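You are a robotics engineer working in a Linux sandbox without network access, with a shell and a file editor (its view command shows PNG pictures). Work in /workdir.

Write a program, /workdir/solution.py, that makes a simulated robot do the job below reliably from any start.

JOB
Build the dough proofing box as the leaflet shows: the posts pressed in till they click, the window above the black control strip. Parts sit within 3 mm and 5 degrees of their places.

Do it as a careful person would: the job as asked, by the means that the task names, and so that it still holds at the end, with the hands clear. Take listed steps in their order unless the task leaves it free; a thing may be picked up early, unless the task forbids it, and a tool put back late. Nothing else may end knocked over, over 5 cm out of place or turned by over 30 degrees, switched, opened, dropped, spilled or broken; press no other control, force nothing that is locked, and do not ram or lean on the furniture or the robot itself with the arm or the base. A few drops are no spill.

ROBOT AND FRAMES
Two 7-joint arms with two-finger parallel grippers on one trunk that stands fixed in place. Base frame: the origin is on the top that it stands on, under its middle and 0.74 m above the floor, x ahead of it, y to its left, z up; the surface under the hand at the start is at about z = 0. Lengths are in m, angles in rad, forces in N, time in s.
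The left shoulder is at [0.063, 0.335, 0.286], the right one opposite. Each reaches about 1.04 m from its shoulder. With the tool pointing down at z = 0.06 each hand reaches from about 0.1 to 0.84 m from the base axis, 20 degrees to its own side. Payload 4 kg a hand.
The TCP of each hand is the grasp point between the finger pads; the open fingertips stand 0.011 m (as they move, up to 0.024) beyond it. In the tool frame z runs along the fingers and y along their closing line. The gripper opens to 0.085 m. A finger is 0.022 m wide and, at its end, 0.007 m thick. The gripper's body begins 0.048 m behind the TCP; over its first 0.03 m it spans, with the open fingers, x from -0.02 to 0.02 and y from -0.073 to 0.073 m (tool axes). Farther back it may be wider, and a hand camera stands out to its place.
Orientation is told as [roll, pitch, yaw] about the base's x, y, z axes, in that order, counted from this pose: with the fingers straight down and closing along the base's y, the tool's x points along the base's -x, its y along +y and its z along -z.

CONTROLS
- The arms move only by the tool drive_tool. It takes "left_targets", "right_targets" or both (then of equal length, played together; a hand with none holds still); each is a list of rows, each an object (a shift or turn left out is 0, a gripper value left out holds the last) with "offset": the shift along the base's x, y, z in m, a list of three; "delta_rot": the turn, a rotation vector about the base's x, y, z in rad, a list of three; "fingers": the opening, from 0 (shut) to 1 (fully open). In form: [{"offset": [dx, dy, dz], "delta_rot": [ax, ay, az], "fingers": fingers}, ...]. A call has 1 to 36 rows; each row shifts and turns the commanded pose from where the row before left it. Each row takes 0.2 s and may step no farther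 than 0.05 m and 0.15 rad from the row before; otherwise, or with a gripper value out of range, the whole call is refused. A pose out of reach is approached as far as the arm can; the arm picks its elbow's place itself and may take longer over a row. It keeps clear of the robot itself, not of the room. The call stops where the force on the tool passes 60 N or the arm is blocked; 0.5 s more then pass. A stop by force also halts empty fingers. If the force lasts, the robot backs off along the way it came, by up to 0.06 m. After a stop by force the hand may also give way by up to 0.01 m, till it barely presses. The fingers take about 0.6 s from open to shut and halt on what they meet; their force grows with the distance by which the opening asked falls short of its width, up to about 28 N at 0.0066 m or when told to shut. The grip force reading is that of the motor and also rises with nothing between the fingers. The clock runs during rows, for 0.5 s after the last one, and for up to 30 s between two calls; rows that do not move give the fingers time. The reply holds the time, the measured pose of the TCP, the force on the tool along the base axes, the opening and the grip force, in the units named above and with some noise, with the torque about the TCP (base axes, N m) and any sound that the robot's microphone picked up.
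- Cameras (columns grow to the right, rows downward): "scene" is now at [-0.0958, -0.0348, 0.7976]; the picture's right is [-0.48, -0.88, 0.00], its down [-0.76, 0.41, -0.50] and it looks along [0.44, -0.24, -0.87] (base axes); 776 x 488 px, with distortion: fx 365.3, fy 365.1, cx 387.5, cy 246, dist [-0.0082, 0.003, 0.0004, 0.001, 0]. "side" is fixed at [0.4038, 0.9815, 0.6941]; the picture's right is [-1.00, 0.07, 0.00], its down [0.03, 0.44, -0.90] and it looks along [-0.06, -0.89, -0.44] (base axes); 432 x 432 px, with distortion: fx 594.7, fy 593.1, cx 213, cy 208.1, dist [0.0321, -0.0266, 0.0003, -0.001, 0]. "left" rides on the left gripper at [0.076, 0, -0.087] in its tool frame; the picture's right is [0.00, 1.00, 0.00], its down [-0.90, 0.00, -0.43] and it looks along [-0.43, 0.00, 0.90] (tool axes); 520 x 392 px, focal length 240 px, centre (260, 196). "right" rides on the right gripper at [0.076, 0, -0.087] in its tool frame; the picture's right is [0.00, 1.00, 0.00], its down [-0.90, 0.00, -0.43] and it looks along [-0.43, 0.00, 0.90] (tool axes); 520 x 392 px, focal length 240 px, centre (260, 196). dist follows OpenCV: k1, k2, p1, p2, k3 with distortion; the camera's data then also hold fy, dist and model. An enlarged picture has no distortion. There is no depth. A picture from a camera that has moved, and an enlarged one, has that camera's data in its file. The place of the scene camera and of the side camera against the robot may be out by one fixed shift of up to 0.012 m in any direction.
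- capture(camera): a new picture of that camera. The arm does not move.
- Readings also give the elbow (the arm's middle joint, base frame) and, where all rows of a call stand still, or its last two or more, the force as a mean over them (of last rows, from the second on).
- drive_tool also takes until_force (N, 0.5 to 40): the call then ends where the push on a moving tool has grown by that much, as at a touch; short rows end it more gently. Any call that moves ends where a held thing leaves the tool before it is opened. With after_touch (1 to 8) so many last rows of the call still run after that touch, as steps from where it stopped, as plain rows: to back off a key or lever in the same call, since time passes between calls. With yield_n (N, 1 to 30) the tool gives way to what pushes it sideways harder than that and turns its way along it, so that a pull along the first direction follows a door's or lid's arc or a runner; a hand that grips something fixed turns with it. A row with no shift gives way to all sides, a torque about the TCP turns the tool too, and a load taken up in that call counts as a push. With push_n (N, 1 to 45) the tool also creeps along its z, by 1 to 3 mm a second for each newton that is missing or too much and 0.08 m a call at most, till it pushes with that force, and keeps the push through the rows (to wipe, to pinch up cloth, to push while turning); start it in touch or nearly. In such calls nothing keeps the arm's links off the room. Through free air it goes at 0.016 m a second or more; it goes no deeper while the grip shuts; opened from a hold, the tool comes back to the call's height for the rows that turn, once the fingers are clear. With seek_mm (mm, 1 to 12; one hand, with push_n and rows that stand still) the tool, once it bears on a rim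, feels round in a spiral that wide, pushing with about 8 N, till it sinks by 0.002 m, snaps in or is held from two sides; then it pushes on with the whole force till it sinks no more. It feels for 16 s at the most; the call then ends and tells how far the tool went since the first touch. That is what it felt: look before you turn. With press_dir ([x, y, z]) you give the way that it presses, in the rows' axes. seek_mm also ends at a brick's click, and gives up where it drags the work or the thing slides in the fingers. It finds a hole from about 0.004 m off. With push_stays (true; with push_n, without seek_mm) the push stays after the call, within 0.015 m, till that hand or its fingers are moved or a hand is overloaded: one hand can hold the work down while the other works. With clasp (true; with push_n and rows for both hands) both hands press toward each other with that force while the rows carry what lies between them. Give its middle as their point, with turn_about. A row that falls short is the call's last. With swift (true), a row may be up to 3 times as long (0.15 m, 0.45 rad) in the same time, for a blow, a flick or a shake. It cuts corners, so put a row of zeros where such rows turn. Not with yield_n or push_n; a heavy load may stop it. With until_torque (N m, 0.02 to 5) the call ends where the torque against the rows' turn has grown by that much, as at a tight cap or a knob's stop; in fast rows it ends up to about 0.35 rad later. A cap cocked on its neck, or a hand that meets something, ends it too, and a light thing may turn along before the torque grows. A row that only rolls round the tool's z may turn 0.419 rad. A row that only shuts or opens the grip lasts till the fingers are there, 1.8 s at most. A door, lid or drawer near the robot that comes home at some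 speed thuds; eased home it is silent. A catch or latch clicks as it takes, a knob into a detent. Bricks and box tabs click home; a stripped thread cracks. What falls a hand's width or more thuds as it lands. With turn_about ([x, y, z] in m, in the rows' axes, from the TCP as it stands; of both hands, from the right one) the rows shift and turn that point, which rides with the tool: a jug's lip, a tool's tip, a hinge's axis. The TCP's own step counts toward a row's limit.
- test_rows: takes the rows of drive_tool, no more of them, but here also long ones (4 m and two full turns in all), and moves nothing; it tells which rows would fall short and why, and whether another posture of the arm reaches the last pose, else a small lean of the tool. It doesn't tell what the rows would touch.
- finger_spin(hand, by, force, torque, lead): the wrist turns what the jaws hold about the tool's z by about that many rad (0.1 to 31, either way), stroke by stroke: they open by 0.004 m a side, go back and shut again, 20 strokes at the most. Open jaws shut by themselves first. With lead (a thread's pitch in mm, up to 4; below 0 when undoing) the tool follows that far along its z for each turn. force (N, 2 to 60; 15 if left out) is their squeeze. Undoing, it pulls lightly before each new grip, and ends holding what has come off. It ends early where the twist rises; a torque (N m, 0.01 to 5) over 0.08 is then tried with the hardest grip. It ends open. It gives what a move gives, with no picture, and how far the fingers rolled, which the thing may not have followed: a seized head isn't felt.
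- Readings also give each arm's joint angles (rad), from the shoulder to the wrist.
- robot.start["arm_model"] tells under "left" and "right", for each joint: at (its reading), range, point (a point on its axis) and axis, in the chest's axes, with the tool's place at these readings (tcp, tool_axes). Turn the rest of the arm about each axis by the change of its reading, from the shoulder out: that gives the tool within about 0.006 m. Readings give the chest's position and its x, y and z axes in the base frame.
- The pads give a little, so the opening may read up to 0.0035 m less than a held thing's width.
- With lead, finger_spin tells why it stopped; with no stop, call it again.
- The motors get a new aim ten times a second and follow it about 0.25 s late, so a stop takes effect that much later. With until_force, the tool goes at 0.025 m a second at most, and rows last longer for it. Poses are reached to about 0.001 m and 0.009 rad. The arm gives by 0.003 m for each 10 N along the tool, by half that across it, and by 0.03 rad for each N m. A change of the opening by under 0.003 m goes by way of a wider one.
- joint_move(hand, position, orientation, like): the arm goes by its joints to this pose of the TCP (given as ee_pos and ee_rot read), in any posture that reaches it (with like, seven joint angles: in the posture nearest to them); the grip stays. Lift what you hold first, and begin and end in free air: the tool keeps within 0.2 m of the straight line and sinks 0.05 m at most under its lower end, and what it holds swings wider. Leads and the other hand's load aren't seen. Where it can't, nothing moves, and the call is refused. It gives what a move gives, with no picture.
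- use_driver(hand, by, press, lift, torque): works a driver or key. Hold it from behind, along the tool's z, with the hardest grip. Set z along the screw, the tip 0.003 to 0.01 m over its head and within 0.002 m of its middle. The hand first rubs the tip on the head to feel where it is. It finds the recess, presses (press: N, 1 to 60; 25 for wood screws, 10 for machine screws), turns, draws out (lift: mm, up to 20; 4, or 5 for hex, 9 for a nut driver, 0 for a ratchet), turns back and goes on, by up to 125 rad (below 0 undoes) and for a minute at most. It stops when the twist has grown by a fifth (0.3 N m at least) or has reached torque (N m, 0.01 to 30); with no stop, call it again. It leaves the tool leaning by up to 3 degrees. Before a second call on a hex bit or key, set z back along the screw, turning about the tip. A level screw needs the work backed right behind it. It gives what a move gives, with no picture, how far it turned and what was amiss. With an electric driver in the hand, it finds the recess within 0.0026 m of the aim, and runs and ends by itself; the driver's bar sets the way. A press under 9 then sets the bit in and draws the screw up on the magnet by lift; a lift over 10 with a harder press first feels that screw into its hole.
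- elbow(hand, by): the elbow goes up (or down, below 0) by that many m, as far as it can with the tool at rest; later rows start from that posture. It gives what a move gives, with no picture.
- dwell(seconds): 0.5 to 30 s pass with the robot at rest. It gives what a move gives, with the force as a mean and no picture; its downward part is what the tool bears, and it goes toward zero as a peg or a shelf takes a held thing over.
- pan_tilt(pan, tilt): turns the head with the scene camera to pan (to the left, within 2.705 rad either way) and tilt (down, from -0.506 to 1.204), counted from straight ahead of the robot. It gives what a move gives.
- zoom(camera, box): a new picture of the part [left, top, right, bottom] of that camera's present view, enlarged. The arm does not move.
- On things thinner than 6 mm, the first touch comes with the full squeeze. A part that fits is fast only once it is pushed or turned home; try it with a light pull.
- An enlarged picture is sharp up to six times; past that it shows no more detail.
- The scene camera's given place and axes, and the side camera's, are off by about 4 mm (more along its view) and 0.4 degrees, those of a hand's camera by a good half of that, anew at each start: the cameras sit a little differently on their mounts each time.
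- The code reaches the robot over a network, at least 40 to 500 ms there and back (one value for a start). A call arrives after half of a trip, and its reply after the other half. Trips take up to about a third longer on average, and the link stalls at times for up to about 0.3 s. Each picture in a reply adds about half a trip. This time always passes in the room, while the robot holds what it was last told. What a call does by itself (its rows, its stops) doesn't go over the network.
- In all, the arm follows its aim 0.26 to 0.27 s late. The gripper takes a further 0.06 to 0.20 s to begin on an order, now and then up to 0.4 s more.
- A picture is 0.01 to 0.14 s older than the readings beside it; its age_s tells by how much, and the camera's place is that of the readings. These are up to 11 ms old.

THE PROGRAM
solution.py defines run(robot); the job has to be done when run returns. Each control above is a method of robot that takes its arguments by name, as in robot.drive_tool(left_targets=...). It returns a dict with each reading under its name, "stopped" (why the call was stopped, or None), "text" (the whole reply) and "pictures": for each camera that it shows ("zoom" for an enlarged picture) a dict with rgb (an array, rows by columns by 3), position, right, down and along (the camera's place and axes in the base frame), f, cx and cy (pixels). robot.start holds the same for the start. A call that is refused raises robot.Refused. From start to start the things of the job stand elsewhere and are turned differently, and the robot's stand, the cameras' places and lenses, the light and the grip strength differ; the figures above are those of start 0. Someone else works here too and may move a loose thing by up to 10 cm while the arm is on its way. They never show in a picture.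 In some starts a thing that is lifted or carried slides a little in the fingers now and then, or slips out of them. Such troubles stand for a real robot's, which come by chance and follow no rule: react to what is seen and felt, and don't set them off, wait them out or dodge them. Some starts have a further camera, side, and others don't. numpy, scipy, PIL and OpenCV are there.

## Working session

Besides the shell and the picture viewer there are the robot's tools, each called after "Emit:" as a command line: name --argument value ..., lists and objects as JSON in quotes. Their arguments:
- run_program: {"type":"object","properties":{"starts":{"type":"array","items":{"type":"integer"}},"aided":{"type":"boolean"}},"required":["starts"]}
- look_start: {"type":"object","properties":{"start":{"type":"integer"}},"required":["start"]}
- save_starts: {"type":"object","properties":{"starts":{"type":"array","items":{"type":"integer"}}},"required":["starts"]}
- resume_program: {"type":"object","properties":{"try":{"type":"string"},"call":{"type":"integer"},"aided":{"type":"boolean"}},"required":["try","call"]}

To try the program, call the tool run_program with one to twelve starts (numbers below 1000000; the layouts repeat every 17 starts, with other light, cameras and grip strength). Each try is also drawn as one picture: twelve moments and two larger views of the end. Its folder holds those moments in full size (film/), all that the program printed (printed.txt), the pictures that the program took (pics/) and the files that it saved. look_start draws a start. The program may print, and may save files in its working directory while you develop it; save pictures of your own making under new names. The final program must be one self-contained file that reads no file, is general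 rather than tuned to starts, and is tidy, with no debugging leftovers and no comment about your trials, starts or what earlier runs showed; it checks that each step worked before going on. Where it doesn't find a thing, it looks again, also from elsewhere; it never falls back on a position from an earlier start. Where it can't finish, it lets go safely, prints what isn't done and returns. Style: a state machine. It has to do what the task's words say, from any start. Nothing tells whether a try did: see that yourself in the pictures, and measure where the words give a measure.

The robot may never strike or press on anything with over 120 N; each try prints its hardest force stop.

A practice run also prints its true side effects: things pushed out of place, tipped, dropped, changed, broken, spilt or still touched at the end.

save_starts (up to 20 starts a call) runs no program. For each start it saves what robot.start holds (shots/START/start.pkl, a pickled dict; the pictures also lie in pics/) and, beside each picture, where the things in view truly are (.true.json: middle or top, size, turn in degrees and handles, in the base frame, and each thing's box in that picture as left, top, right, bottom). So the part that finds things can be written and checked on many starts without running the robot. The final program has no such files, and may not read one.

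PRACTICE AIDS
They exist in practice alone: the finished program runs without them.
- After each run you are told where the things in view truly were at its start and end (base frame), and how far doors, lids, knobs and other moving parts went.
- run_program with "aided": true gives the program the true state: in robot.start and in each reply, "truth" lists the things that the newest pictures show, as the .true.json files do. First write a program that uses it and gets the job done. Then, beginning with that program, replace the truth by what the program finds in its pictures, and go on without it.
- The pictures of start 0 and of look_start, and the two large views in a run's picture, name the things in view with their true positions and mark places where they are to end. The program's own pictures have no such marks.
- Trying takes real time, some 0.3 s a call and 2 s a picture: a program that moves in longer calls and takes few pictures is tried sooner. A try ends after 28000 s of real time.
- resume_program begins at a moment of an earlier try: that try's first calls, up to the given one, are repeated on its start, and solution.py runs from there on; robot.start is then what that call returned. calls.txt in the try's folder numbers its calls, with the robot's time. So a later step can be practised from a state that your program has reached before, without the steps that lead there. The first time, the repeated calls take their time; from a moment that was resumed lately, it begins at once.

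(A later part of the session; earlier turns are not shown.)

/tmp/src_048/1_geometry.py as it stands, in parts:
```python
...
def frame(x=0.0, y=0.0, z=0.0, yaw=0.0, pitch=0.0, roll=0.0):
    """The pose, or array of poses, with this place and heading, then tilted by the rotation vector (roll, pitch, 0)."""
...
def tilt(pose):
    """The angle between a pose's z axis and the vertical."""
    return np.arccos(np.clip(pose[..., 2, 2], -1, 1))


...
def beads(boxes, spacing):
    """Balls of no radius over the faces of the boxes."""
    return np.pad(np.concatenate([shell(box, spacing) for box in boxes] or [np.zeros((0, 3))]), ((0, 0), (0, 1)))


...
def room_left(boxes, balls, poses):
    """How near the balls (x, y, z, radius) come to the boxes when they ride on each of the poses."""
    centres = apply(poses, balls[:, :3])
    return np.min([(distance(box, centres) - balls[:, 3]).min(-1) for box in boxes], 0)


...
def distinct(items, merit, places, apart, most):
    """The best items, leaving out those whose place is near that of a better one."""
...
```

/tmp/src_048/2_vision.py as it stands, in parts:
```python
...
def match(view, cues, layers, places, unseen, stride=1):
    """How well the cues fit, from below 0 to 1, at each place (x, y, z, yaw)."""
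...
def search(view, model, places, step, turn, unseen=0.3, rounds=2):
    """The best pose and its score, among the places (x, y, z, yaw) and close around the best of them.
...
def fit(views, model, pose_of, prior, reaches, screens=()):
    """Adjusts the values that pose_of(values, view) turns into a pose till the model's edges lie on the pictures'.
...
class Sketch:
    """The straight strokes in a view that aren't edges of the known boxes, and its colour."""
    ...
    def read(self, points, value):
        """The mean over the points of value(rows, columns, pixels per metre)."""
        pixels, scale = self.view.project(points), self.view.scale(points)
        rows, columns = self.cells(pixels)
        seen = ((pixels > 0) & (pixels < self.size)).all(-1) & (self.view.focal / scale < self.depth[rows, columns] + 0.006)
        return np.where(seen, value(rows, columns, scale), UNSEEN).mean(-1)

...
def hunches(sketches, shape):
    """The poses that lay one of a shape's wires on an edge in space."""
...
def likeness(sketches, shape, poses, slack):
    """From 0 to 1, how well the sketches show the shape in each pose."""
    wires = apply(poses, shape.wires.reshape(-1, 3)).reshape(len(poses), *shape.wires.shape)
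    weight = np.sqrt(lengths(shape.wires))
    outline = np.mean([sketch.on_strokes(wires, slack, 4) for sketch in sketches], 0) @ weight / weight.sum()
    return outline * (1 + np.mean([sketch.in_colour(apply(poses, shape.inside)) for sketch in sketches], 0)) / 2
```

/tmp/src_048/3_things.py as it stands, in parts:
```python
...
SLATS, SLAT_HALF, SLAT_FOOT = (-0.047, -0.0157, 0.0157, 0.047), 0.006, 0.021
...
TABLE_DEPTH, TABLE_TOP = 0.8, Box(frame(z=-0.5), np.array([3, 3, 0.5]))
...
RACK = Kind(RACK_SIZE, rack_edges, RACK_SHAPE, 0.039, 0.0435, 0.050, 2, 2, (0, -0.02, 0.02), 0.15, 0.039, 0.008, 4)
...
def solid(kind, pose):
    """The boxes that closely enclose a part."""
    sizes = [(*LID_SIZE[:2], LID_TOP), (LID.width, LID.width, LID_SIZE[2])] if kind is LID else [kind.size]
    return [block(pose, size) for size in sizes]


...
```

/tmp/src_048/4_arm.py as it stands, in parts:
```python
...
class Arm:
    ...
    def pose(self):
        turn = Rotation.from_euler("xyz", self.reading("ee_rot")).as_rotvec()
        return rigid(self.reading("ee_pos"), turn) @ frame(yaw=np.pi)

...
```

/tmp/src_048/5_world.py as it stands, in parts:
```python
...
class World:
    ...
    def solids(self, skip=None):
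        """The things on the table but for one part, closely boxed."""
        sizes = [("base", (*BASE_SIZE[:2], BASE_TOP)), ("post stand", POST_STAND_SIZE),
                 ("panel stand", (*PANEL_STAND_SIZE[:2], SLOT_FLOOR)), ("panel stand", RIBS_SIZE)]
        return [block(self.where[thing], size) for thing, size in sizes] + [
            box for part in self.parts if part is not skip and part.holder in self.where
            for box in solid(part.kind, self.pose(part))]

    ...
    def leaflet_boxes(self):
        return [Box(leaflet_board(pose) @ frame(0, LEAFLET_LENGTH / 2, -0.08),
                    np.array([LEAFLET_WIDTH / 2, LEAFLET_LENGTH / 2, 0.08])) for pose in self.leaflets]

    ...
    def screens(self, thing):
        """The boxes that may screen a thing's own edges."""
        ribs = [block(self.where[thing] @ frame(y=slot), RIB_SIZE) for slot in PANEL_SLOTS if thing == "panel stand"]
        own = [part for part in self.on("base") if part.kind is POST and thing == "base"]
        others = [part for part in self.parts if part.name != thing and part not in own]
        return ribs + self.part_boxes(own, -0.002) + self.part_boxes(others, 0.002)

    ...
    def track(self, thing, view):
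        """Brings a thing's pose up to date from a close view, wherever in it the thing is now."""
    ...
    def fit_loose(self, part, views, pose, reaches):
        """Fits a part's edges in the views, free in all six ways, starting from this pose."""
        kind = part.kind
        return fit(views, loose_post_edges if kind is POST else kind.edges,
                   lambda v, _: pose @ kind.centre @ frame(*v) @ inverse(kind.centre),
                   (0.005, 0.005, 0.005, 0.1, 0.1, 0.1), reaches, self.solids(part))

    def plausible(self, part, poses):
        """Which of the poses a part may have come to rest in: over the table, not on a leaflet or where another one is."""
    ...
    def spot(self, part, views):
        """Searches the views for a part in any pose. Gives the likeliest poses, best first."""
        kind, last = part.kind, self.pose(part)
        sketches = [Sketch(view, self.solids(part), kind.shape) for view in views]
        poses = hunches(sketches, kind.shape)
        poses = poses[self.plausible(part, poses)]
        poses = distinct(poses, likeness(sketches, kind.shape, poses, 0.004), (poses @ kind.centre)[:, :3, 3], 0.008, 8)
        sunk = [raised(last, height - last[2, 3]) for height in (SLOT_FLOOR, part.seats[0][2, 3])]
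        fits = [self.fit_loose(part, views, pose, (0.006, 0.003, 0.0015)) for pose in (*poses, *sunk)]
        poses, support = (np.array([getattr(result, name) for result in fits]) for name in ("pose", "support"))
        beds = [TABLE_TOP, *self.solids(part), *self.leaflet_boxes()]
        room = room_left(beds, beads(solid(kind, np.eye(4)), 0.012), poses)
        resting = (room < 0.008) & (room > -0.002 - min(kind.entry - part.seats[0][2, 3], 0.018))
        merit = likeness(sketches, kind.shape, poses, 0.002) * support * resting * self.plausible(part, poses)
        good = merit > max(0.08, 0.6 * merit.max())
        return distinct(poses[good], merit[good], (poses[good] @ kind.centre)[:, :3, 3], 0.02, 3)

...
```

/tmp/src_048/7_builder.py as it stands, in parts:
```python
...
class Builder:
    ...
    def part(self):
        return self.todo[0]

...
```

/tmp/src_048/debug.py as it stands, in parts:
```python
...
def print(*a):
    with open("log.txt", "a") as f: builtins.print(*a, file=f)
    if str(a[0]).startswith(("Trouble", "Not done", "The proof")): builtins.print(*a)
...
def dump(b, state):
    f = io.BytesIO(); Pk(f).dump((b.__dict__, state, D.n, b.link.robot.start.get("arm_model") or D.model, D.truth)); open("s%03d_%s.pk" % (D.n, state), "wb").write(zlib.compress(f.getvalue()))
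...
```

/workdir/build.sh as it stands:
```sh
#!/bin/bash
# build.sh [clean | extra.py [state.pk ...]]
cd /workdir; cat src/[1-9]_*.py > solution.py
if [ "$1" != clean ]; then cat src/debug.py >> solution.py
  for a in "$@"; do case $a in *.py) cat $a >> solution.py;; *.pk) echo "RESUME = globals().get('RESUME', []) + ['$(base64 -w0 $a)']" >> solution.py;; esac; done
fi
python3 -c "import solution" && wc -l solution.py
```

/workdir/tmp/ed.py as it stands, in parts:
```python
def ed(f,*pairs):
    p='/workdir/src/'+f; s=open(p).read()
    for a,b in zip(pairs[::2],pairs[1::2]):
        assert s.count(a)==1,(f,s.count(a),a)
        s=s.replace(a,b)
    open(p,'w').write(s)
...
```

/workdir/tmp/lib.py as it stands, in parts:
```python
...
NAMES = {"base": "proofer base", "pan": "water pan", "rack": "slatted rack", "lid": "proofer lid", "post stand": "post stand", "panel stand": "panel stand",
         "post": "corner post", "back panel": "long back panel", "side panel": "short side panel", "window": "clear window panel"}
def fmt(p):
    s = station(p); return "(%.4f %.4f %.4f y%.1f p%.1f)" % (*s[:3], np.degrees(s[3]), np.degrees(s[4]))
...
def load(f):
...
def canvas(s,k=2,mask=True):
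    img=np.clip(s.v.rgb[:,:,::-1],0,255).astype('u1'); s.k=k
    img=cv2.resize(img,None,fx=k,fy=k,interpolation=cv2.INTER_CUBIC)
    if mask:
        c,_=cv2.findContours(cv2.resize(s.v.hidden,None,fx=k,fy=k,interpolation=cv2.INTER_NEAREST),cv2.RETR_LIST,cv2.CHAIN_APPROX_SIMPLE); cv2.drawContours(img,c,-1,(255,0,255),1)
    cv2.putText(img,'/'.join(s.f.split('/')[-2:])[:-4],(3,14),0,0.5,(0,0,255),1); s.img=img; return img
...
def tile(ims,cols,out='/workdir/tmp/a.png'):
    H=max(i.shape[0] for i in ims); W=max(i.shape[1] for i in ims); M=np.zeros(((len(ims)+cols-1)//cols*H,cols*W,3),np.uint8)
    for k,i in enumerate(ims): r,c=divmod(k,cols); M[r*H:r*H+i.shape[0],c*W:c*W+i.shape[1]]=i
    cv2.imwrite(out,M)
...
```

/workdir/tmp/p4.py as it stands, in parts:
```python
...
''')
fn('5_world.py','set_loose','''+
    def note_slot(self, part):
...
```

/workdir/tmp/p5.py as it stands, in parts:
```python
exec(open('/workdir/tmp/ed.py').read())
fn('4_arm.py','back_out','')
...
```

View /workdir/runs/049_start157/film.png

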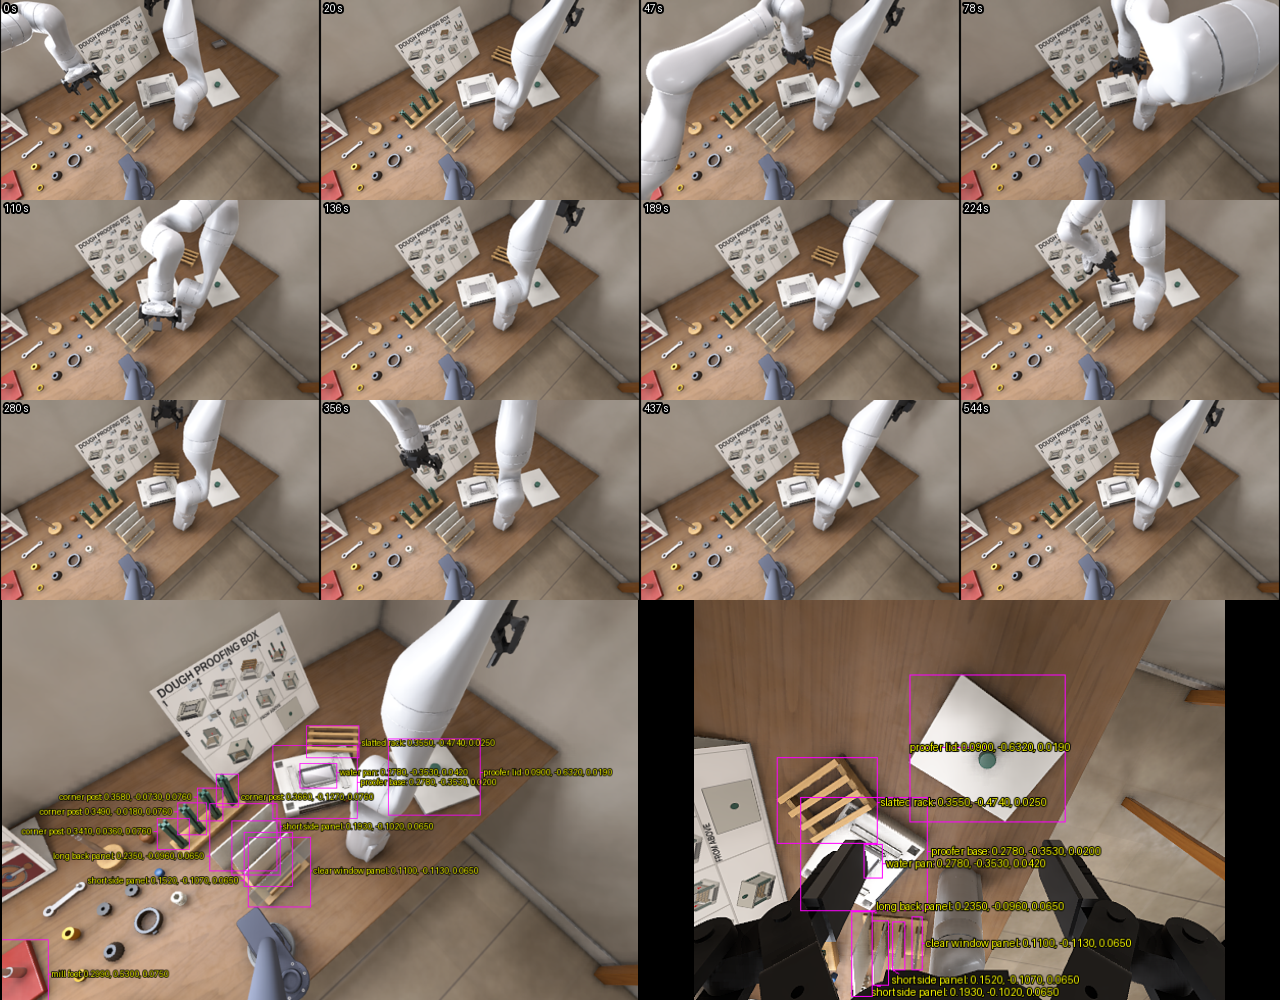

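```bash
cd /workdir && ls runs/049_start157/v*rack_locate* | head -12; cat > tmp/q12.py <<'P'
exec(open('/workdir/tmp/lib.py').read())
fs=sorted(glob.glob('/workdir/runs/049_start157/v*rack_locate*'))[:5]
ss=[load(f) for f in fs]; w=ss[0].w; part=ss[0].part; views=[s.v for s in ss]; kind=part.kind
print([t for t in ss[2].T if 'rack' in t['name']])
last=w.pose(part)
sketches = [Sketch(view, w.solids(part), kind.shape) for view in views]
poses = hunches(sketches, kind.shape)
poses = poses[w.plausible(part, poses)]
poses = distinct(poses, likeness(sketches, kind.shape, poses, 0.004), (poses @ kind.centre)[:, :3, 3], 0.008, 8)
beds = [TABLE_TOP, *w.solids(part), *w.leaflet_boxes()]
for p in poses:
    r=w.fit_loose(part, views, p, (0.006, 0.003, 0.0015))
    print(fmt(r.pose@kind.centre), 'tilt %.0f'%np.degrees(tilt(r.pose)), 'sup %.2f/%d'%(r.support,r.count), 'room',room_left(beds, beads(solid(kind, np.eye(4)), 0.012), r.pose[None]), 'like',likeness(sketches, kind.shape, r.pose[None], 0.002), w.plausible(part,r.pose[None]))
tile([canvas(s,1.5) for s in ss[:4]],2)
P
python3 tmp/q12.py; sed -n 200,244p src/3_things.py; sed -n 260,367p src/2_vision.py; grep -n "def beads" -A14 src/1_geometry.py; grep -n "def room_left" -A8 src/1_geometry.py
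```

```text
runs/049_start157/v122_rack_locate_right.pkl
runs/049_start157/v125_rack_locate_right.pkl
runs/049_start157/v128_rack_locate_right.pkl
runs/049_start157/v131_rack_locate_right.pkl
runs/049_start157/v134_rack_locate_right.pkl
runs/049_start157/v137_rack_locate_right.pkl
runs/049_start157/v140_rack_locate_right.pkl
runs/049_start157/v143_rack_locate_right.pkl
runs/049_start157/v146_rack_locate_right.pkl
runs/049_start157/v149_rack_locate_right.pkl
runs/049_start157/v152_rack_locate_right.pkl
runs/049_start157/v155_rack_locate_right.pkl
[{'name': 'slatted rack', 'centre': [0.355, -0.474, 0.025], 'size': [0.152, 0.106, 0.03], 'yaw': -133.0, 'tilt': 8, 'foot_top_z': [0.0, 0.05]}]
(0.3550 -0.4736 0.0240 y-133.2 p-2.5) tilt 8 sup 0.98/984 room [-0.017] like [0.749] [ True]
(0.3550 -0.4736 0.0240 y-133.2 p-2.5) tilt 8 sup 0.98/984 room [-0.017] like [0.749] [ True]
(0.3550 -0.4736 0.0240 y46.8 p2.5) tilt 8 sup 0.98/984 room [-0.017] like [0.749] [ True]
(0.3550 -0.4736 0.0240 y-133.2 p-2.5) tilt 8 sup 0.98/984 room [-0.017] like [0.75] [ True]
(0.3657 -0.4622 0.0232 y-133.1 p-2.4) tilt 8 sup 0.84/859 room [-0.017] like [0.627] [ True]
(0.3550 -0.4736 0.0240 y-133.2 p-2.5) tilt 8 sup 0.98/984 room [-0.017] like [0.75] [ True]
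(0.3462 -0.4831 0.0244 y46.7 p2.6) tilt 8 sup 0.89/882 room [-0.017] like [0.613] [ True]
(0.3658 -0.4621 0.0232 y46.9 p2.4) tilt 8 sup 0.84/858 room [-0.017] like [0.628] [ True]


def loose_post_edges(eye):
    """A post seen from any side: its outline, and its grooves, which end above its foot."""
    half, top = POST_SIZE[0] / 2, POST_SIZE[2]
    edges = silhouette((-half, -half, 0), (half, half, top), eye, (0, 0, 0), spacing=0.002)
    for side in SIDES[SIDES @ unit(eye - [0, 0, top / 2]) > 0.4]:
        across, foot = 0.003 * np.cross(side, (0, 0, 1)), half * side + [0, 0, POST_FOOT]
        edges.append(edge(foot - across, foot + across, (0, 0, 1), spacing=0.001))
        edges += [edge(foot + rim, foot + rim + [0, 0, top - POST_FOOT], unit(rim), spacing=0.004) for rim in both(across)]
    return edges


def rectangle(half):
    """The sides of the rectangle between the two half sizes that aren't zero."""
    wires = np.unique(wire_frame(Box(np.eye(4), np.array(half))), axis=0)
    return wires[lengths(wires) > 0]


def groove_contrast(views, pose):
    """How plainly the views show grooves near the top of a post in this pose."""
    patch = grid(spread(0.006, 7), POST_SIZE[1] / 2, POST_SIZE[2] - np.linspace(0.004, POST_FOOT - 0.005, 5))
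    contrasts = []
    for view in views:
        image = view.layer(LIGHT, 0)
        for face in pose @ frame(yaw=POST.turns):
            points = apply(face, patch)
            if unit(view.eye - points.mean(0)) @ face[:3, 1] > 0.3:
                contrasts.append(np.ptp(sample(image, view.project(points)).reshape(7, 5).mean(1)))
    return np.median([contrast for contrast in contrasts if np.isfinite(contrast)] or [0])


def plate_shape(size, height):
    wires = rectangle((size[0] / 2, size[1] / 2, 0)) + [0, 0, height]
    return Shape(wires, grid(both(size[0] / 4), both(size[1] / 4), height), COOL, 0.3)


def panel_shape(length):
    wires = rectangle((length / 2, 0, PANEL_HEIGHT / 2)) + [0, 0, PANEL_HEIGHT / 2]
    return Shape(wires, grid(spread(0.35 * length, 3), 0, (0.02, 0.057, 0.095)), COOL, 0.3)


POST_SHAPE = Shape(wire_frame(block(np.eye(4), POST_SIZE)), grid(0, 0, np.linspace(0.01, 0.125, 6)), GREEN, 0.65)
RACK_SHAPE = Shape(np.concatenate([rectangle((RACK_SIZE[0] / 2, SLAT_HALF, 0)) + [0, y, RACK_SIZE[2]] for y in SLATS]),
                   grid(both(0.04), SLATS, RACK_SIZE[2]), LIGHT, 0.5)


def slant(lines):
    along = lines[..., 1, :] - lines[..., 0, :]
    return np.arctan2(along[..., 1], along[..., 0]) * SLANTS / np.pi


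def dotted(lines, count):
    """Evenly spaced points on each line."""
    shares = (np.arange(count)[:, None] + 0.5) / count
    return lines[..., :1, :] * (1 - shares) + lines[..., 1:, :] * shares


class Sketch:
    """The straight strokes in a view that aren't edges of the known boxes, and its colour."""

    def __init__(self, view, known, shape):
        self.view, self.size = view, np.array(view.hidden.shape[::-1])
        detector = cv2.createLineSegmentDetector(cv2.LSD_REFINE_STD, 0.8, 0.6, 1.0)
        strokes = [np.zeros((0, 2, 2))]
        for tint, gain in ((LIGHT, 70), (COOL, 120), (GREEN, 120)):
            image = np.log(view.rgb + 8) @ np.array(tint, np.float32)
            lines = detector.detect(np.uint8(np.clip(128 + gain * (image - (image.max() + image.min()) / 2), 0, 255)))[0]
            strokes += [] if lines is None else [lines.reshape(-1, 2, 2) + 0.5]
        strokes = np.concatenate(strokes)
        wires = np.concatenate([wire_frame(box) for box in known])
        wires = wires[(apply(view.to_camera, wires)[..., 2] > 0.03).all(1)]
        apart = self.distances(view.project(wires))[(self.bins(strokes), *self.cells(dotted(strokes, 5)))]
        strokes = strokes[(apart.mean(1) > 2.5) & (sample(np.float32(view.hidden), strokes.mean(1)) == 0)]
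        self.strokes = strokes[lengths(strokes) > 18]
        self.apart = self.distances(strokes[lengths(strokes) > 7])
        pixels = grid(np.arange(self.size[1]), np.arange(self.size[0]))[:, ::-1] + 0.5
        self.depth = np.where(view.hidden, 0, first_hit(view.eye, view.rays(pixels), known).reshape(view.hidden.shape))
        colour = view.layer(shape.tint, 1)
        self.colour = np.clip(3 * (colour - np.nanpercentile(colour, 20)) / shape.contrast - 2, 0, 1)

    def distances(self, lines):
        """For each slant, how far each pixel is from a line of that slant."""
        canvas = np.ones((SLANTS, *self.view.hidden.shape), np.uint8)
        for line, angle in zip(np.int32(lines), slant(lines)):
            for index in (np.floor(angle), np.ceil(angle)):
                cv2.line(canvas[int(index) % SLANTS], *line, 0)
        return np.minimum([cv2.distanceTransform(layer, cv2.DIST_L2, 3) for layer in canvas], 999)

    @staticmethod
    def bins(lines):
        return np.int32(np.round(slant(lines)))[..., None] % SLANTS

    def cells(self, pixels):
        return np.moveaxis(np.int32(np.clip(pixels, 0, self.size - 1)), -1, 0)[::-1]

    def read(self, points, value):
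        """The mean over the points of value(rows, columns, pixels per metre)."""
        pixels, scale = self.view.project(points), self.view.scale(points)
        rows, columns = self.cells(pixels)
        seen = ((pixels > 0) & (pixels < self.size)).all(-1) & (self.view.focal / scale < self.depth[rows, columns] + 0.006)
        return np.where(seen, value(rows, columns, scale), UNSEEN).mean(-1)

    def on_strokes(self, wires, slack, count):
        """From 0 to 1, how well strokes follow that many points on each wire, within the slack."""
        bins = self.bins(self.view.project(wires))
        return self.read(dotted(wires, count), lambda rows, columns, scale:
                         np.maximum(1 - (self.apart[bins, rows, columns] / (1.5 + slack * scale)) ** 2, 0))

    def in_colour(self, points):
        return self.read(points, lambda rows, columns, _: self.colour[rows, columns])


def space_lines(sketches, most=60):
    """The edges over the table that the sketches agree on best."""
    lines = []
    for first, second in itertools.combinations(sketches, 2):
        rays, others = first.view.rays(first.strokes), second.view.rays(second.strokes)
        normals = unit(np.cross(others[:, 0], others[:, 1]))
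        slope = np.einsum("sek,tk->ste", rays, normals)
        depth = (normals @ (second.view.eye - first.view.eye))[:, None] / np.where(np.abs(slope) < 0.05, np.inf, slope)
        ends = first.view.eye + rays[:, None] * depth[..., None]
        stroke, other = np.nonzero(((ends[..., 2] > -0.005) & (ends[..., 2] < 0.24) & (depth > 0.05)).all(-1))
        ends, target = ends[stroke, other], second.strokes[other]
        along = target[:, 1] - target[:, 0]
        share = np.einsum("sek,sk->se", second.view.project(ends) - target[:, :1], along) / lengths(target)[:, None] ** 2
        lines.append(ends[np.ptp(np.clip(share, 0, 1), axis=1) > 0.4 * np.maximum(np.ptp(share, axis=1), 1)])
    lines = np.concatenate(lines)
    lines = lines[(lengths(lines) > 0.03) & (lengths(lines) < 0.24)]
    merit = np.mean([sketch.on_strokes(lines, 0, 8) for sketch in sketches], 0) + np.minimum(lengths(lines), 0.1)
    return distinct(lines, merit, lines.mean(1), 0.008, most)


def hunches(sketches, shape):
    """The poses that lay one of a shape's wires on an edge in space."""
    lines = space_lines(sketches)
    spins = frame(yaw=np.arange(-np.pi, np.pi, np.pi / 36))
    poses = [np.zeros((0, 4, 4))]
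    for wire in shape.wires[(shape.wires.sum(1)[:, :2] >= 0).all(1)]:
        for line in np.concatenate([lines, lines[:, ::-1]]):
            spare = lengths(wire) - lengths(line)
            if spare > -0.01:
                slides = frame(z=spread(max(spare, 0) / 2, 1 + int(np.clip(spare / 0.008, 0, 2))))
                poses.append((rod(*line, 0).pose @ slides[:, None] @ spins @ inverse(rod(*wire, 0).pose)).reshape(-1, 4, 4))
    return np.concatenate(poses)


def likeness(sketches, shape, poses, slack):
    """From 0 to 1, how well the sketches show the shape in each pose."""
    wires = apply(poses, shape.wires.reshape(-1, 3)).reshape(len(poses), *shape.wires.shape)
    weight = np.sqrt(lengths(shape.wires))
    outline = np.mean([sketch.on_strokes(wires, slack, 4) for sketch in sketches], 0) @ weight / weight.sum()
    return outline * (1 + np.mean([sketch.in_colour(apply(poses, shape.inside)) for sketch in sketches], 0)) / 2
138:def beads(boxes, spacing):
139-    """Balls of no radius over the faces of the boxes."""
140-    return np.pad(np.concatenate([shell(box, spacing) for box in boxes] or [np.zeros((0, 3))]), ((0, 0), (0, 1)))
141-
142-
143-def distance(box, points):
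144-    """How far the points are outside a box; negative inside it."""
145-    excess = np.abs(apply(inverse(box.pose), points)) - box.half + box.rounding
146-    return np.linalg.norm(np.maximum(excess, 0), axis=-1) + np.minimum(excess.max(-1), 0) - box.rounding
147-
148-
149-def room_left(boxes, balls, poses):
150-    """How near the balls (x, y, z, radius) come to the boxes when they ride on each of the poses."""
151-    centres = apply(poses, balls[:, :3])
152-    return np.min([(distance(box, centres) - balls[:, 3]).min(-1) for box in boxes], 0)
149:def room_left(boxes, balls, poses):
150-    """How near the balls (x, y, z, radius) come to the boxes when they ride on each of the poses."""
151-    centres = apply(poses, balls[:, :3])
152-    return np.min([(distance(box, centres) - balls[:, 3]).min(-1) for box in boxes], 0)
153-
154-
155-def ball_gap(balls, others, poses):
156-    """How near the other balls, riding on each of the poses, come to the first ones."""
157-    apart = np.linalg.norm(apply(poses, others[:, :3])[..., None, :] - balls[:, :3], axis=-1)
```

```bash
cd /workdir && python3 - <<'P'
exec(open('/workdir/tmp/ed.py').read())
ed('5_world.py', """        resting = (room < 0.008) & (room > -0.002 - min(kind.entry - part.seats[0][2, 3], 0.018))
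""", """        hollow = SLAT_FOOT if kind is RACK else min(kind.entry - part.seats[0][2, 3], 0.018)
        resting = (room < 0.008) & (room > -0.002 - hollow)
""")
P
grep -n "hollow" src/5_world.py; grep -n "^#\|hold\|plan\|Trouble" runs/049_start159/log.txt | awk -F: '$1>0' | sed -n 1,40p | cut -c1-220; echo; grep -n "^#\|plan\|Trouble\|INJECT" runs/049_start138/log.txt | sed -n 1,22p | cut -c1-220; ls runs/049_start157/*.pk
```

```text
289:        hollow = SLAT_FOOT if kind is RACK else min(kind.entry - part.seats[0][2, 3], 0.018)
290:        resting = (room < 0.008) & (room > -0.002 - hollow)
1:#0 t=0 real=0 SURVEY pan
11:#6 t=21 real=45 CALIBRATE pan
44:#40 t=91 real=117 CHOOSE pan
47:    plan Fetch right cost 6.50 reach(0.0000 0.0000 0.0232 y180.0 p-8.6) grip(0.0000 0.0000 0.0232 y180.0 p-8.6) 
48:#79 t=188 real=204 APPROACH pan
56:#83 t=196 real=214 CHOOSE pan
57:    plan Drag right cost 13.78 start(0.2955 -0.3805 0.0375 y0.0 p22.9) [ 0.  -0.1  0. ]
58:#83 t=196 real=217 DRAG pan
61:#87 t=219 real=244 LOCATE pan
83:#119 t=284 real=320 CHOOSE pan
84:    plan Fetch right cost 8.08 reach(-0.0200 0.0000 0.0220 y180.0 p-0.0) grip(-0.0200 0.0000 0.0220 y180.0 p-0.0) 
85:#119 t=284 real=320 APPROACH pan
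92:#125 t=302 real=339 GRIP pan
95:#130 t=310 real=346 LIFT pan
96:    #132 hold 1.00   nominal  TRUE-EST(1.2 0.4 -0.7 y-0.2 tilt0) fit  TRUE-EST(1.6 0.8 -2.7 y-0.1 tilt0) p0.1
97:#132 t=312 real=351 CARRY pan
100:Trouble: the pan has left the fingers
101:#134 t=317 real=357 LOST pan
102:#135 t=320 real=359 LOCATE pan
124:#167 t=380 real=431 CHOOSE pan
125:    plan Fetch right cost 1.62 reach(0.0000 0.0000 0.0220 y0.0 p-0.0) grip(0.0000 0.0000 0.0220 y0.0 p0.0) 
126:#167 t=380 real=431 APPROACH pan
127:#168 t=388 real=438 GRIP pan
130:#173 t=397 real=446 LIFT pan
131:    #175 hold 0.90 WIDE  nominal  TRUE-EST(1.6 -0.1 0.1 y-0.3 tilt10) fit  TRUE-EST(-0.3 -0.3 -0.5 y-0.2 tilt10) p-1.2
132:#175 t=399 real=451 CARRY pan
133:#175 t=399 real=451 INSPECT pan
137:#179 t=415 real=475 CARRY pan
139:#182 t=429 real=495 ALIGN pan
141:    #184 hold 0.90 WIDE  nominal  TRUE-EST(2.0 -0.6 0.3 y-0.1 tilt2) fit  TRUE-EST(-0.4 -0.8 -1.6 y-0.2 tilt2) p-1.6
143:#189 t=440 real=511 SEAT pan
146:#190 t=442 real=514 RELEASE pan
148:#191 t=444 real=515 CHECK pan
153:#193 t=446 real=520 CHOOSE rack
154:    plan Fetch right cost 0.94 reach(0.0000 0.0000 0.0390 y0.0 p-0.0) grip(0.0000 0.0000 0.0390 y0.0 p0.0) 
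155:#193 t=446 real=520 APPROACH rack
162:#198 t=456 real=529 GRIP rack
165:#203 t=463 real=538 LIFT rack
166:    #205 hold 0.96   nominal  TRUE-EST(-0.8 0.5 0.5 y0.1 tilt0) fit  TRUE-EST(-0.6 0.3 0.7 y0.2 tilt0) p-0.3
167:#205 t=465 real=543 CARRY rack

1:#0 t=0 real=0 SURVEY pan
11:#6 t=17 real=47 CALIBRATE pan
44:#40 t=92 real=123 CHOOSE pan
45:INJECT tour [ 0.0116 -0.0921  0.03  ] right 5 views, from (0.1406 -0.1637 0.2054 y179.8 p-28.5)
46:INJECT tour [0.0059 0.1558 0.03  ] left 5 views, from (0.0085 0.1401 0.2689 y-112.2 p-14.2)
47:    plan Fetch left cost 2.14 reach(0.0000 0.0000 0.0232 y180.0 p8.6) grip(0.0000 0.0000 0.0232 y180.0 p8.6) 
48:#75 t=185 real=209 APPROACH pan
49:Trouble: the left arm has no clear way
50:#75 t=185 real=212 RECOVER pan
54:#78 t=195 real=222 CHOOSE pan
55:    plan Fetch left cost 2.43 reach(0.0000 0.0000 0.0232 y180.0 p8.6) grip(0.0000 0.0000 0.0232 y180.0 p8.6) 
56:#78 t=195 real=222 APPROACH pan
63:#84 t=210 real=237 GRIP pan
66:#89 t=219 real=246 LIFT pan
68:#91 t=222 real=250 CARRY pan
69:INJECT pan 4 of 36
72:Trouble: the pan has left the fingers
73:#93 t=228 real=257 LOST pan
74:#94 t=230 real=259 LOCATE pan
92:#129 t=316 real=353 CHOOSE pan
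93:    plan Fetch right cost 2.71 reach(0.0000 0.0000 0.0244 y180.0 p17.2) grip(0.0000 0.0000 0.0244 y180.0 p17.2) 
94:#129 t=316 real=353 APPROACH pan
runs/049_start157/s046_choose.pk
runs/049_start157/s091_carry.pk
runs/049_start157/s103_choose.pk
runs/049_start157/s116_carry.pk
runs/049_start157/s118_lost.pk
runs/049_start157/s119_locate.pk
```

```bash
cd /workdir && cat runs/049_start157/calls.txt | sed -n 116,121p | cut -c1-160; echo 'LIMIT = 110' > tmp/lim.py; ./build.sh tmp/lim.py runs/049_start157/s118_lost.pk
```

```text
116 239.6 s capture
117 243.7 s drive_tool
118 245.1 s drive_tool
119 247.1 s drive_tool
120 249.3 s drive_tool
121 250.3 s dwell
2659 solution.py
```

Emit:
resume_program --try "049_start157" --call 119 --aided true

```text
start 157: the program ran to its end; ended at 436 s after 112 calls; force stops 0; side effects: none; picture: runs/050_start157/film.png
truly, at the start (base frame, m): proofer base middle [0.278, -0.353, 0.02], turned -113.0 degrees; water pan middle [0.314, -0.913, 0.008], turned -104.0 degrees; slatted rack middle [0.373, -0.648, 0.015], turned -157.0 degrees; proofer lid middle [0.09, -0.632, 0.019], turned -18.0 degrees; clear window panel middle [0.11, -0.113, 0.065], turned -82.0 degrees; short side panel middle [0.152, -0.107, 0.065], turned -82.0 degrees; short side panel middle [0.193, -0.102, 0.065], turned -82.0 degrees; long back panel middle [0.235, -0.096, 0.065], turned -82.0 degrees; corner post middle [0.341, 0.036, 0.076], turned -81.0 degrees; corner post middle [0.349, -0.018, 0.076], turned -81.0 degrees; corner post middle [0.358, -0.073, 0.076], turned -81.0 degrees; corner post middle [0.366, -0.127, 0.076], turned -81.0 degrees; post stand middle [0.354, -0.046, 0.013], turned -81.0 degrees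; crank knob middle [0.419, 0.1, 0.021], turned 90.0 degrees; spindle cap middle [0.319, 0.12, 0.009], turned 90.0 degrees; spindle middle [0.429, 0.195, 0.085], turned -90.0 degrees
truly, at the end (base frame, m): proofer base middle [0.278, -0.353, 0.02], turned -113.0 degrees; water pan middle [0.278, -0.353, 0.042], turned -113.0 degrees; slatted rack middle [0.28, -0.35, 0.054], turned -114.0 degrees; proofer lid middle [0.09, -0.632, 0.019], turned -18.0 degrees; clear window panel middle [0.11, -0.113, 0.065], turned -82.0 degrees; short side panel middle [0.152, -0.107, 0.065], turned -82.0 degrees; short side panel middle [0.193, -0.102, 0.065], turned -82.0 degrees; long back panel middle [0.235, -0.096, 0.065], turned -82.0 degrees; corner post middle [0.341, 0.036, 0.076], turned -81.0 degrees; corner post middle [0.349, -0.018, 0.076], turned -81.0 degrees; corner post middle [0.38, -0.294, 0.082], turned 157.0 degrees; corner post middle [0.305, -0.468, 0.082], turned 156.0 degrees; post stand middle [0.354, -0.046, 0.013], turned -81.0 degrees; crank knob middle [0.419, 0.1, 0.021], turned 90.0 degrees; spindle cap middle [0.319, 0.12, 0.009], turned 90.0 degrees; feed worm middle [0.229, 0.11, 0.016], turned -90.0 degrees
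                   ~^^^^^^^^^^^^^^^^^^^^
  File "solution.py", line 2638, in _
    if D.n - getattr(D, "first", 0) > globals().get("LIMIT", 1300): raise SystemExit("call limit")
                                                                    ^^^^^^^^^^^^^^^^^^^^^^^^^^^^^^
SystemExit: call limit
```

```bash
cd /workdir && grep -v "find base\|measure base" runs/050_start157/log.txt | sed -n 1,45p | cut -c1-240; ls runs/050_start157/v*rack*
```

```text
#118 t=245 real=219 LOST rack
#119 t=249 real=221 LOCATE rack
    #134 spot (0.3550 -0.4736 0.0239 y-133.2 p-2.5 r-7) TRUE-EST(0.4 0.1 1.1 y0.2 tilt8)
    #149 confirm True 1.00/1320 (0.3550 -0.4735 0.0237 y-133.2 p-2.7 r-7) tilt 7  TRUE-EST(0.4 0.2 1.3 y0.2 tilt8) 
#149 t=293 real=290 CHOOSE rack
    plan Fetch right cost 3.12 reach(-0.0200 0.0000 0.0414 y180.0 p17.2) grip(-0.0200 0.0000 0.0414 y180.0 p17.2) 
#149 t=293 real=290 APPROACH rack
#150 t=297 real=293 GRIP rack
      #151 r (0.3718 -0.4608 0.0498 y48.1 p19.6 r7) F [-0.1, 0.5, -0.4] T [0.01, -0.03, 0.0] op 0.0501  
      #155 r (0.3718 -0.4596 0.0484 y47.7 p19.8 r7) F [-0.1, -0.4, 0.3] T [0.09, 0.02, 0.01] op 0.0432  [('left_mean force', [0.03, 0.08, -0.05]), ('right_mean force', [0.29, -0.09, 0.62])]
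#155 t=304 real=300 LIFT rack
    #157 hold 0.77 WIDE  nominal  TRUE-EST(1.5 -0.2 1.9 y0.4 tilt7) fit  TRUE-EST(-1.2 -0.0 1.2 y0.3 tilt7) p0.4
#157 t=306 real=305 CARRY rack
#157 t=306 real=305 INSPECT rack
#162 t=315 real=322 CARRY rack
    seat (0.0000 0.0000 0.0340 y0.0 p-0.0) hand (0.2882 -0.3322 0.1414 y66.2 p17.6)
#163 t=318 real=326 ALIGN rack
    #165 hold 0.91 WIDE  nominal  TRUE-EST(1.2 0.3 1.8 y-0.2 tilt0) fit  TRUE-EST(-2.2 0.1 0.8 y-0.3 tilt0) p0.5
      #167 r (0.2870 -0.3298 0.0844 y66.7 p17.5) F [0.0, 1.0, -0.5] T [0.02, 0.01, -0.02] op 0.0432  
#170 t=326 real=337 SEAT rack
      #171 r (0.2886 -0.3302 0.0786 y66.2 p17.5) F [0.0, -0.7, 0.6] T [-0.03, 0.04, 0.02] op 0.0432 stopped in row 10 (right hand): the force on the tool changed by as mu 
    over seat 4.3 False
#171 t=329 real=339 RELEASE rack
      #172 r (0.2886 -0.3301 0.0787 y66.2 p17.5) F [-0.8, 0.3, 0.5] T [0.01, -0.01, 0.01] op 0.0503  [('left_mean force', [0.2, -0.15, 0.1]), ('right_mean force', [-0.18, 0.05, -0.08])]
#172 t=331 real=341 CHECK rack
    placed rack  TRUE-EST(-2.7 0.2 5.0 y-0.6 tilt0) fit 0.98/228 [-0.4  0.3  0.8 -4.9]
#174 t=334 real=344 CHOOSE post 1
    plan Fetch right cost 0.13 reach(0.0000 0.0000 0.1250 y180.0 p-0.0) grip(0.0000 0.0000 0.1250 y180.0 p0.0) 
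#174 t=334 real=344 APPROACH post 1
    #176 measure post stand 1.00/69 w1.00 [-3.9 -3.4  0.  24.6]  TRUE-EST(1.4 -0.4 -0.0 y0.2 tilt0)
    #176 find post stand 0.025 0.69 (0.3550 -0.0430 0.0000 y-81.2 p0.0) TRUE-EST(2.8 -1.4 0.0 y0.2 tilt0)
    #176 measure post stand 1.00/69 w1.00 [ 1.4 -1.1  0.1 -0.4]  TRUE-EST(1.4 -0.4 -0.1 y0.2 tilt0)
    #178 measure post stand 1.00/63 w1.00 [ 0.1 -0.   0.1  0.8]  TRUE-EST(1.3 -0.4 -0.1 y0.1 tilt0)
    #178 find post stand 0.025 0.62 (0.3552 -0.0456 0.0000 y-81.2 p0.0) TRUE-EST(0.2 -1.2 0.0 y0.2 tilt0)
    #178 measure post stand 1.00/63 w1.00 [-1.  -0.9  0.1  0.7]  TRUE-EST(1.2 -0.3 -0.1 y0.1 tilt0)
#179 t=340 real=351 GRIP post 1
      #180 r (0.3667 -0.1263 0.1312 y99.0 p-0.2) F [1.0, -0.3, -0.1] T [-0.03, -0.02, -0.01] op 0.0405  
      #184 r (0.3672 -0.1261 0.1327 y99.1 p0.0) F [-0.6, 0.5, -0.2] T [-0.02, 0.04, 0.0] op 0.0198  [('left_mean force', [-0.09, 0.11, 0.23]), ('right_mean force', [0.21, -0.09, 0.16])]
#184 t=346 real=357 LIFT post 1
#185 t=348 real=359 CARRY post 1
    seat (0.0950 0.0700 0.0140 y-90.0 p-0.0) hand (0.3047 -0.4681 0.2251 y-23.2 p-0.1)
#186 t=354 real=368 ALIGN post 1
    #188 hold 0.99   nominal  TRUE-EST(0.8 0.0 0.4 y0.2 tilt0) fit  TRUE-EST(0.5 0.5 -0.1 y0.2 tilt0) p-0.1
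      #190 r (0.3050 -0.4671 0.1636 y-23.6 p-0.0) F [-0.3, 0.2, -0.7] T [-0.01, 0.0, -0.03] op 0.0198  
#193 t=363 real=382 SEAT post 1
runs/050_start157/v122_rack_locate_right.pkl
runs/050_start157/v125_rack_locate_right.pkl
runs/050_start157/v128_rack_locate_right.pkl
runs/050_start157/v131_rack_locate_right.pkl
runs/050_start157/v134_rack_locate_right.pkl
runs/050_start157/v137_rack_locate_right.pkl
runs/050_start157/v140_rack_locate_right.pkl
runs/050_start157/v143_rack_locate_right.pkl
runs/050_start157/v146_rack_locate_right.pkl
runs/050_start157/v149_rack_locate_right.pkl
runs/050_start157/v157_rack_lift_right.pkl
runs/050_start157/v159_rack_inspect_right.pkl
runs/050_start157/v160_rack_inspect_scene.pkl
runs/050_start157/v162_rack_inspect_right.pkl
runs/050_start157/v164_rack_align_right.pkl
runs/050_start157/v165_rack_align_right.pkl
runs/050_start157/v174_rack_check_right.pkl
```

```bash
cd /workdir && cat > tmp/q13.py <<'P'
exec(open('/workdir/tmp/lib.py').read())
import re
from multiprocessing import Pool
def one(f):
    try: s=load(f)
    except Exception as e: return None
    part,w=s.part,s.w
    T={t['name']:t for t in s.T}
    if NAMES[part.name] not in T or 'proofer base' not in T: return None
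    t=T[NAMES[part.name]]; d=(np.array(t['centre'])-T['proofer base']['centre'])*1e3
    d[2]=(t['centre'][2]-{'pan':0.042,'rack':0.049,'lid':0.16}[part.name])*1e3
    if part.name!='lid': w.track('base',s.v)
    seated=w.pose(part); n=int(re.search(r'/v(\d+)_',f).group(1)); over=None
    for l in open(os.path.dirname(f)+'/log.txt'):
        m=re.match(r'#(\d+) t=',l)
        if m and int(m.group(1))>=n: break
        if 'over seat' in l: over=float(l.split()[2])
    r=fit([s.v], part.kind.edges, lambda v,_: seated@frame(*v), (0.003,0.003,0.005,0.03),(0.005,0.003,0.0015), w.screens(part.name))
    r6=fit([s.v], part.kind.edges, lambda v,_: seated@frame(*v), (0.003,0.003,0.005,0.03,0.04,0.04),(0.005,0.003,0.0015), w.screens(part.name))
    return part.name,f[14:],d,t['tilt'],over,r.values*1e3,r.support,r.count,r6.values*1e3
fs=[f for n in('pan','rack','lid') for f in sorted(glob.glob('/workdir/runs/0[345]*/v*_%s_check_*.pkl'%n))]
with Pool(8) as p: R=[r for r in p.map(one,fs) if r]
pickle.dump(R,open('/tmp/q13.pk','wb'))
np.set_printoptions(precision=1)
for n in('pan','rack','lid'):
    rs=[r for r in R if r[0]==n]; good=[r for r in rs if abs(r[2][2])<0.6 and np.hypot(*r[2][:2])<3.1]
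    print(n,len(rs),len(good))
    print(' over',np.sort([r[4] for r in good if r[4] is not None]))
    print(' z',np.sort([r[5][2] for r in good]))
    print(' xy',np.sort([np.hypot(*r[5][:2]) for r in good])[-12:], 'sup',np.round(np.sort([r[6]*100 for r in good])[:6]))
    print(' tilt6',np.sort([np.hypot(*r[8][4:]) for r in good])[-12:])
    for r in rs:
        if not any(r is g for g in good): print('  BAD',*r[1:])
P
nproc; time python3 tmp/q13.py
```

```text
2
pan 74 73
 over [-5.9 -1.1 -0.4  0.4  0.4  1.2  1.9  2.1  2.2  2.3  2.4  2.5  2.6  2.6  2.6  2.7  2.7  2.7  2.7  2.8  2.8  2.8  2.8  2.8  2.9  2.9  2.9  3.1  3.1  3.1  3.1  3.2  3.2  3.2  3.3  3.4  3.4  3.4  3.4
  3.4  3.4  3.4  3.4  3.4  3.5  3.5  3.6  3.6  3.7  3.7  3.8  3.8  3.8  3.9  3.9  3.9  4.   4.   4.1  4.1  4.1  4.1  4.2  4.3  4.4  4.4  4.5  4.8  4.9  5.   5.1  5.9  6. ]
 z [-2.9 -2.9 -2.8 -2.7 -2.6 -2.6 -2.2 -2.1 -2.1 -2.1 -1.9 -1.7 -1.6 -1.6 -1.6 -1.5 -1.5 -1.5 -1.4 -1.4 -1.3 -1.3 -1.2 -1.2 -1.2 -1.2 -1.1 -0.8 -0.8 -0.5 -0.5 -0.4 -0.4 -0.4 -0.4 -0.2 -0.2 -0.2 -0.1
 -0.1  0.   0.1  0.1  0.1  0.1  0.3  0.3  0.3  0.3  0.3  0.3  0.4  0.4  0.4  0.5  0.5  0.7  0.9  0.9  1.1  1.2  1.2  1.3  1.3  1.3  1.5  1.7  2.   2.   2.4  3.2  4.9  5.5]
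 xy [1.3 1.4 1.4 1.4 1.4 1.4 1.5 1.5 1.6 1.7 1.9 2.2] sup [69. 76. 76. 80. 80. 81.]
 tilt6 [22.4 22.6 22.8 22.9 23.  23.8 23.8 28.6 29.5 31.4 31.5 32. ]
  BAD 045_start106/v114_pan_check_right.pkl [-2. -2.  3.] 3 4.0 [ 2.9  0.  -2.2  4.1] 0.7666666666666667 69 [  1.2  -0.3  -3.8  -3.2  67.3 -10.7]
rack 75 73
 over [-1.4 -1.3 -1.2 -1.2 -1.2 -1.2 -1.2 -1.2 -1.2 -1.2 -1.2 -1.1 -1.1 -1.1 -1.1 -1.1 -1.1 -1.1 -1.1 -1.1 -1.1 -1.  -1.  -1.  -1.  -1.  -1.  -0.9 -0.9 -0.9 -0.9 -0.9 -0.9 -0.9 -0.8 -0.8 -0.8 -0.8 -0.8
 -0.8 -0.8 -0.8 -0.8 -0.7 -0.7 -0.7 -0.7 -0.7 -0.7 -0.6 -0.6 -0.6 -0.6 -0.6 -0.6 -0.6 -0.5 -0.5 -0.5 -0.4 -0.4 -0.4 -0.4 -0.4 -0.4  0.2  0.3  1.6  2.4  3.   3.6  4.3  5. ]
 z [-2.3 -2.2 -2.2 -2.2 -2.1 -2.1 -2.1 -2.1 -2.1 -2.  -2.  -2.  -2.  -2.  -1.9 -1.8 -1.8 -1.8 -1.8 -1.8 -1.8 -1.8 -1.8 -1.8 -1.7 -1.7 -1.7 -1.7 -1.7 -1.7 -1.7 -1.7 -1.7 -1.6 -1.6 -1.6 -1.6 -1.6 -1.5
 -1.5 -1.5 -1.5 -1.5 -1.5 -1.5 -1.5 -1.5 -1.5 -1.4 -1.4 -1.4 -1.4 -1.4 -1.4 -1.4 -1.4 -1.3 -1.3 -1.3 -1.3 -1.3 -1.3 -1.2 -1.2 -1.2 -1.2 -1.2 -1.2 -1.2 -1.1 -1.1 -1.  -0.9]
 xy [1.  1.  1.1 1.1 1.1 1.1 1.1 1.1 1.1 1.3 1.6 1.6] sup [ 99.  99.  99.  99. 100. 100.]
 tilt6 [ 9.5  9.8 10.1 10.1 10.2 10.2 10.3 10.7 10.9 11.3 12.  14. ]
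  BAD 045_start106/v138_rack_check_right.pkl [0. 1. 1.] 0 1.0 [-0.5 -0.  -0.6 -1. ] 1.0 232 [-0.4  0.1 -0.6 -1.  -7.4  3.5]
  BAD 050_start157/v174_rack_check_right.pkl [2. 3. 5.] 0 4.3 [-2.8  0.3  3.2 -5.1] 0.9655172413793104 224 [-3.2  0.4  3.3 -4.9 -7.2  1.2]
lid 55 55
 over [-0.1  0.2  0.2  0.3  0.3  0.3  0.4  0.4  0.4  0.4  0.4  0.4  0.4  0.5  0.5  0.5  0.5  0.6  0.6  0.6  0.6  0.6  0.6  0.7  0.7  0.7  0.7  0.7  0.7  0.7  0.7  0.7  0.8  0.8  0.8  0.8  0.8  0.8  0.9
  0.9  0.9  0.9  1.   1.   1.   1.1  1.1  1.1  1.1  1.1  1.4  1.4  1.5  1.5  1.5]
 z [-0.1 -0.   0.   0.   0.   0.1  0.1  0.1  0.1  0.1  0.1  0.1  0.2  0.2  0.2  0.2  0.2  0.2  0.2  0.2  0.2  0.2  0.3  0.3  0.3  0.3  0.3  0.3  0.3  0.3  0.3  0.3  0.3  0.3  0.3  0.3  0.3  0.3  0.3
  0.4  0.4  0.4  0.4  0.4  0.5  0.5  0.5  0.5  0.5  0.5  0.5  0.6  0.6  0.8  0.8]
 xy [1.3 1.4 1.4 1.4 1.5 1.5 1.5 1.6 1.6 1.7 2.  2.5] sup [ 92. 100. 100. 100. 100. 100.]
 tilt6 [2.6 2.6 2.6 2.7 2.7 2.7 2.8 3.1 3.4 3.5 3.9 7.4]
real	0m48.155s
user	0m45.567s
sys	0m3.365s
```

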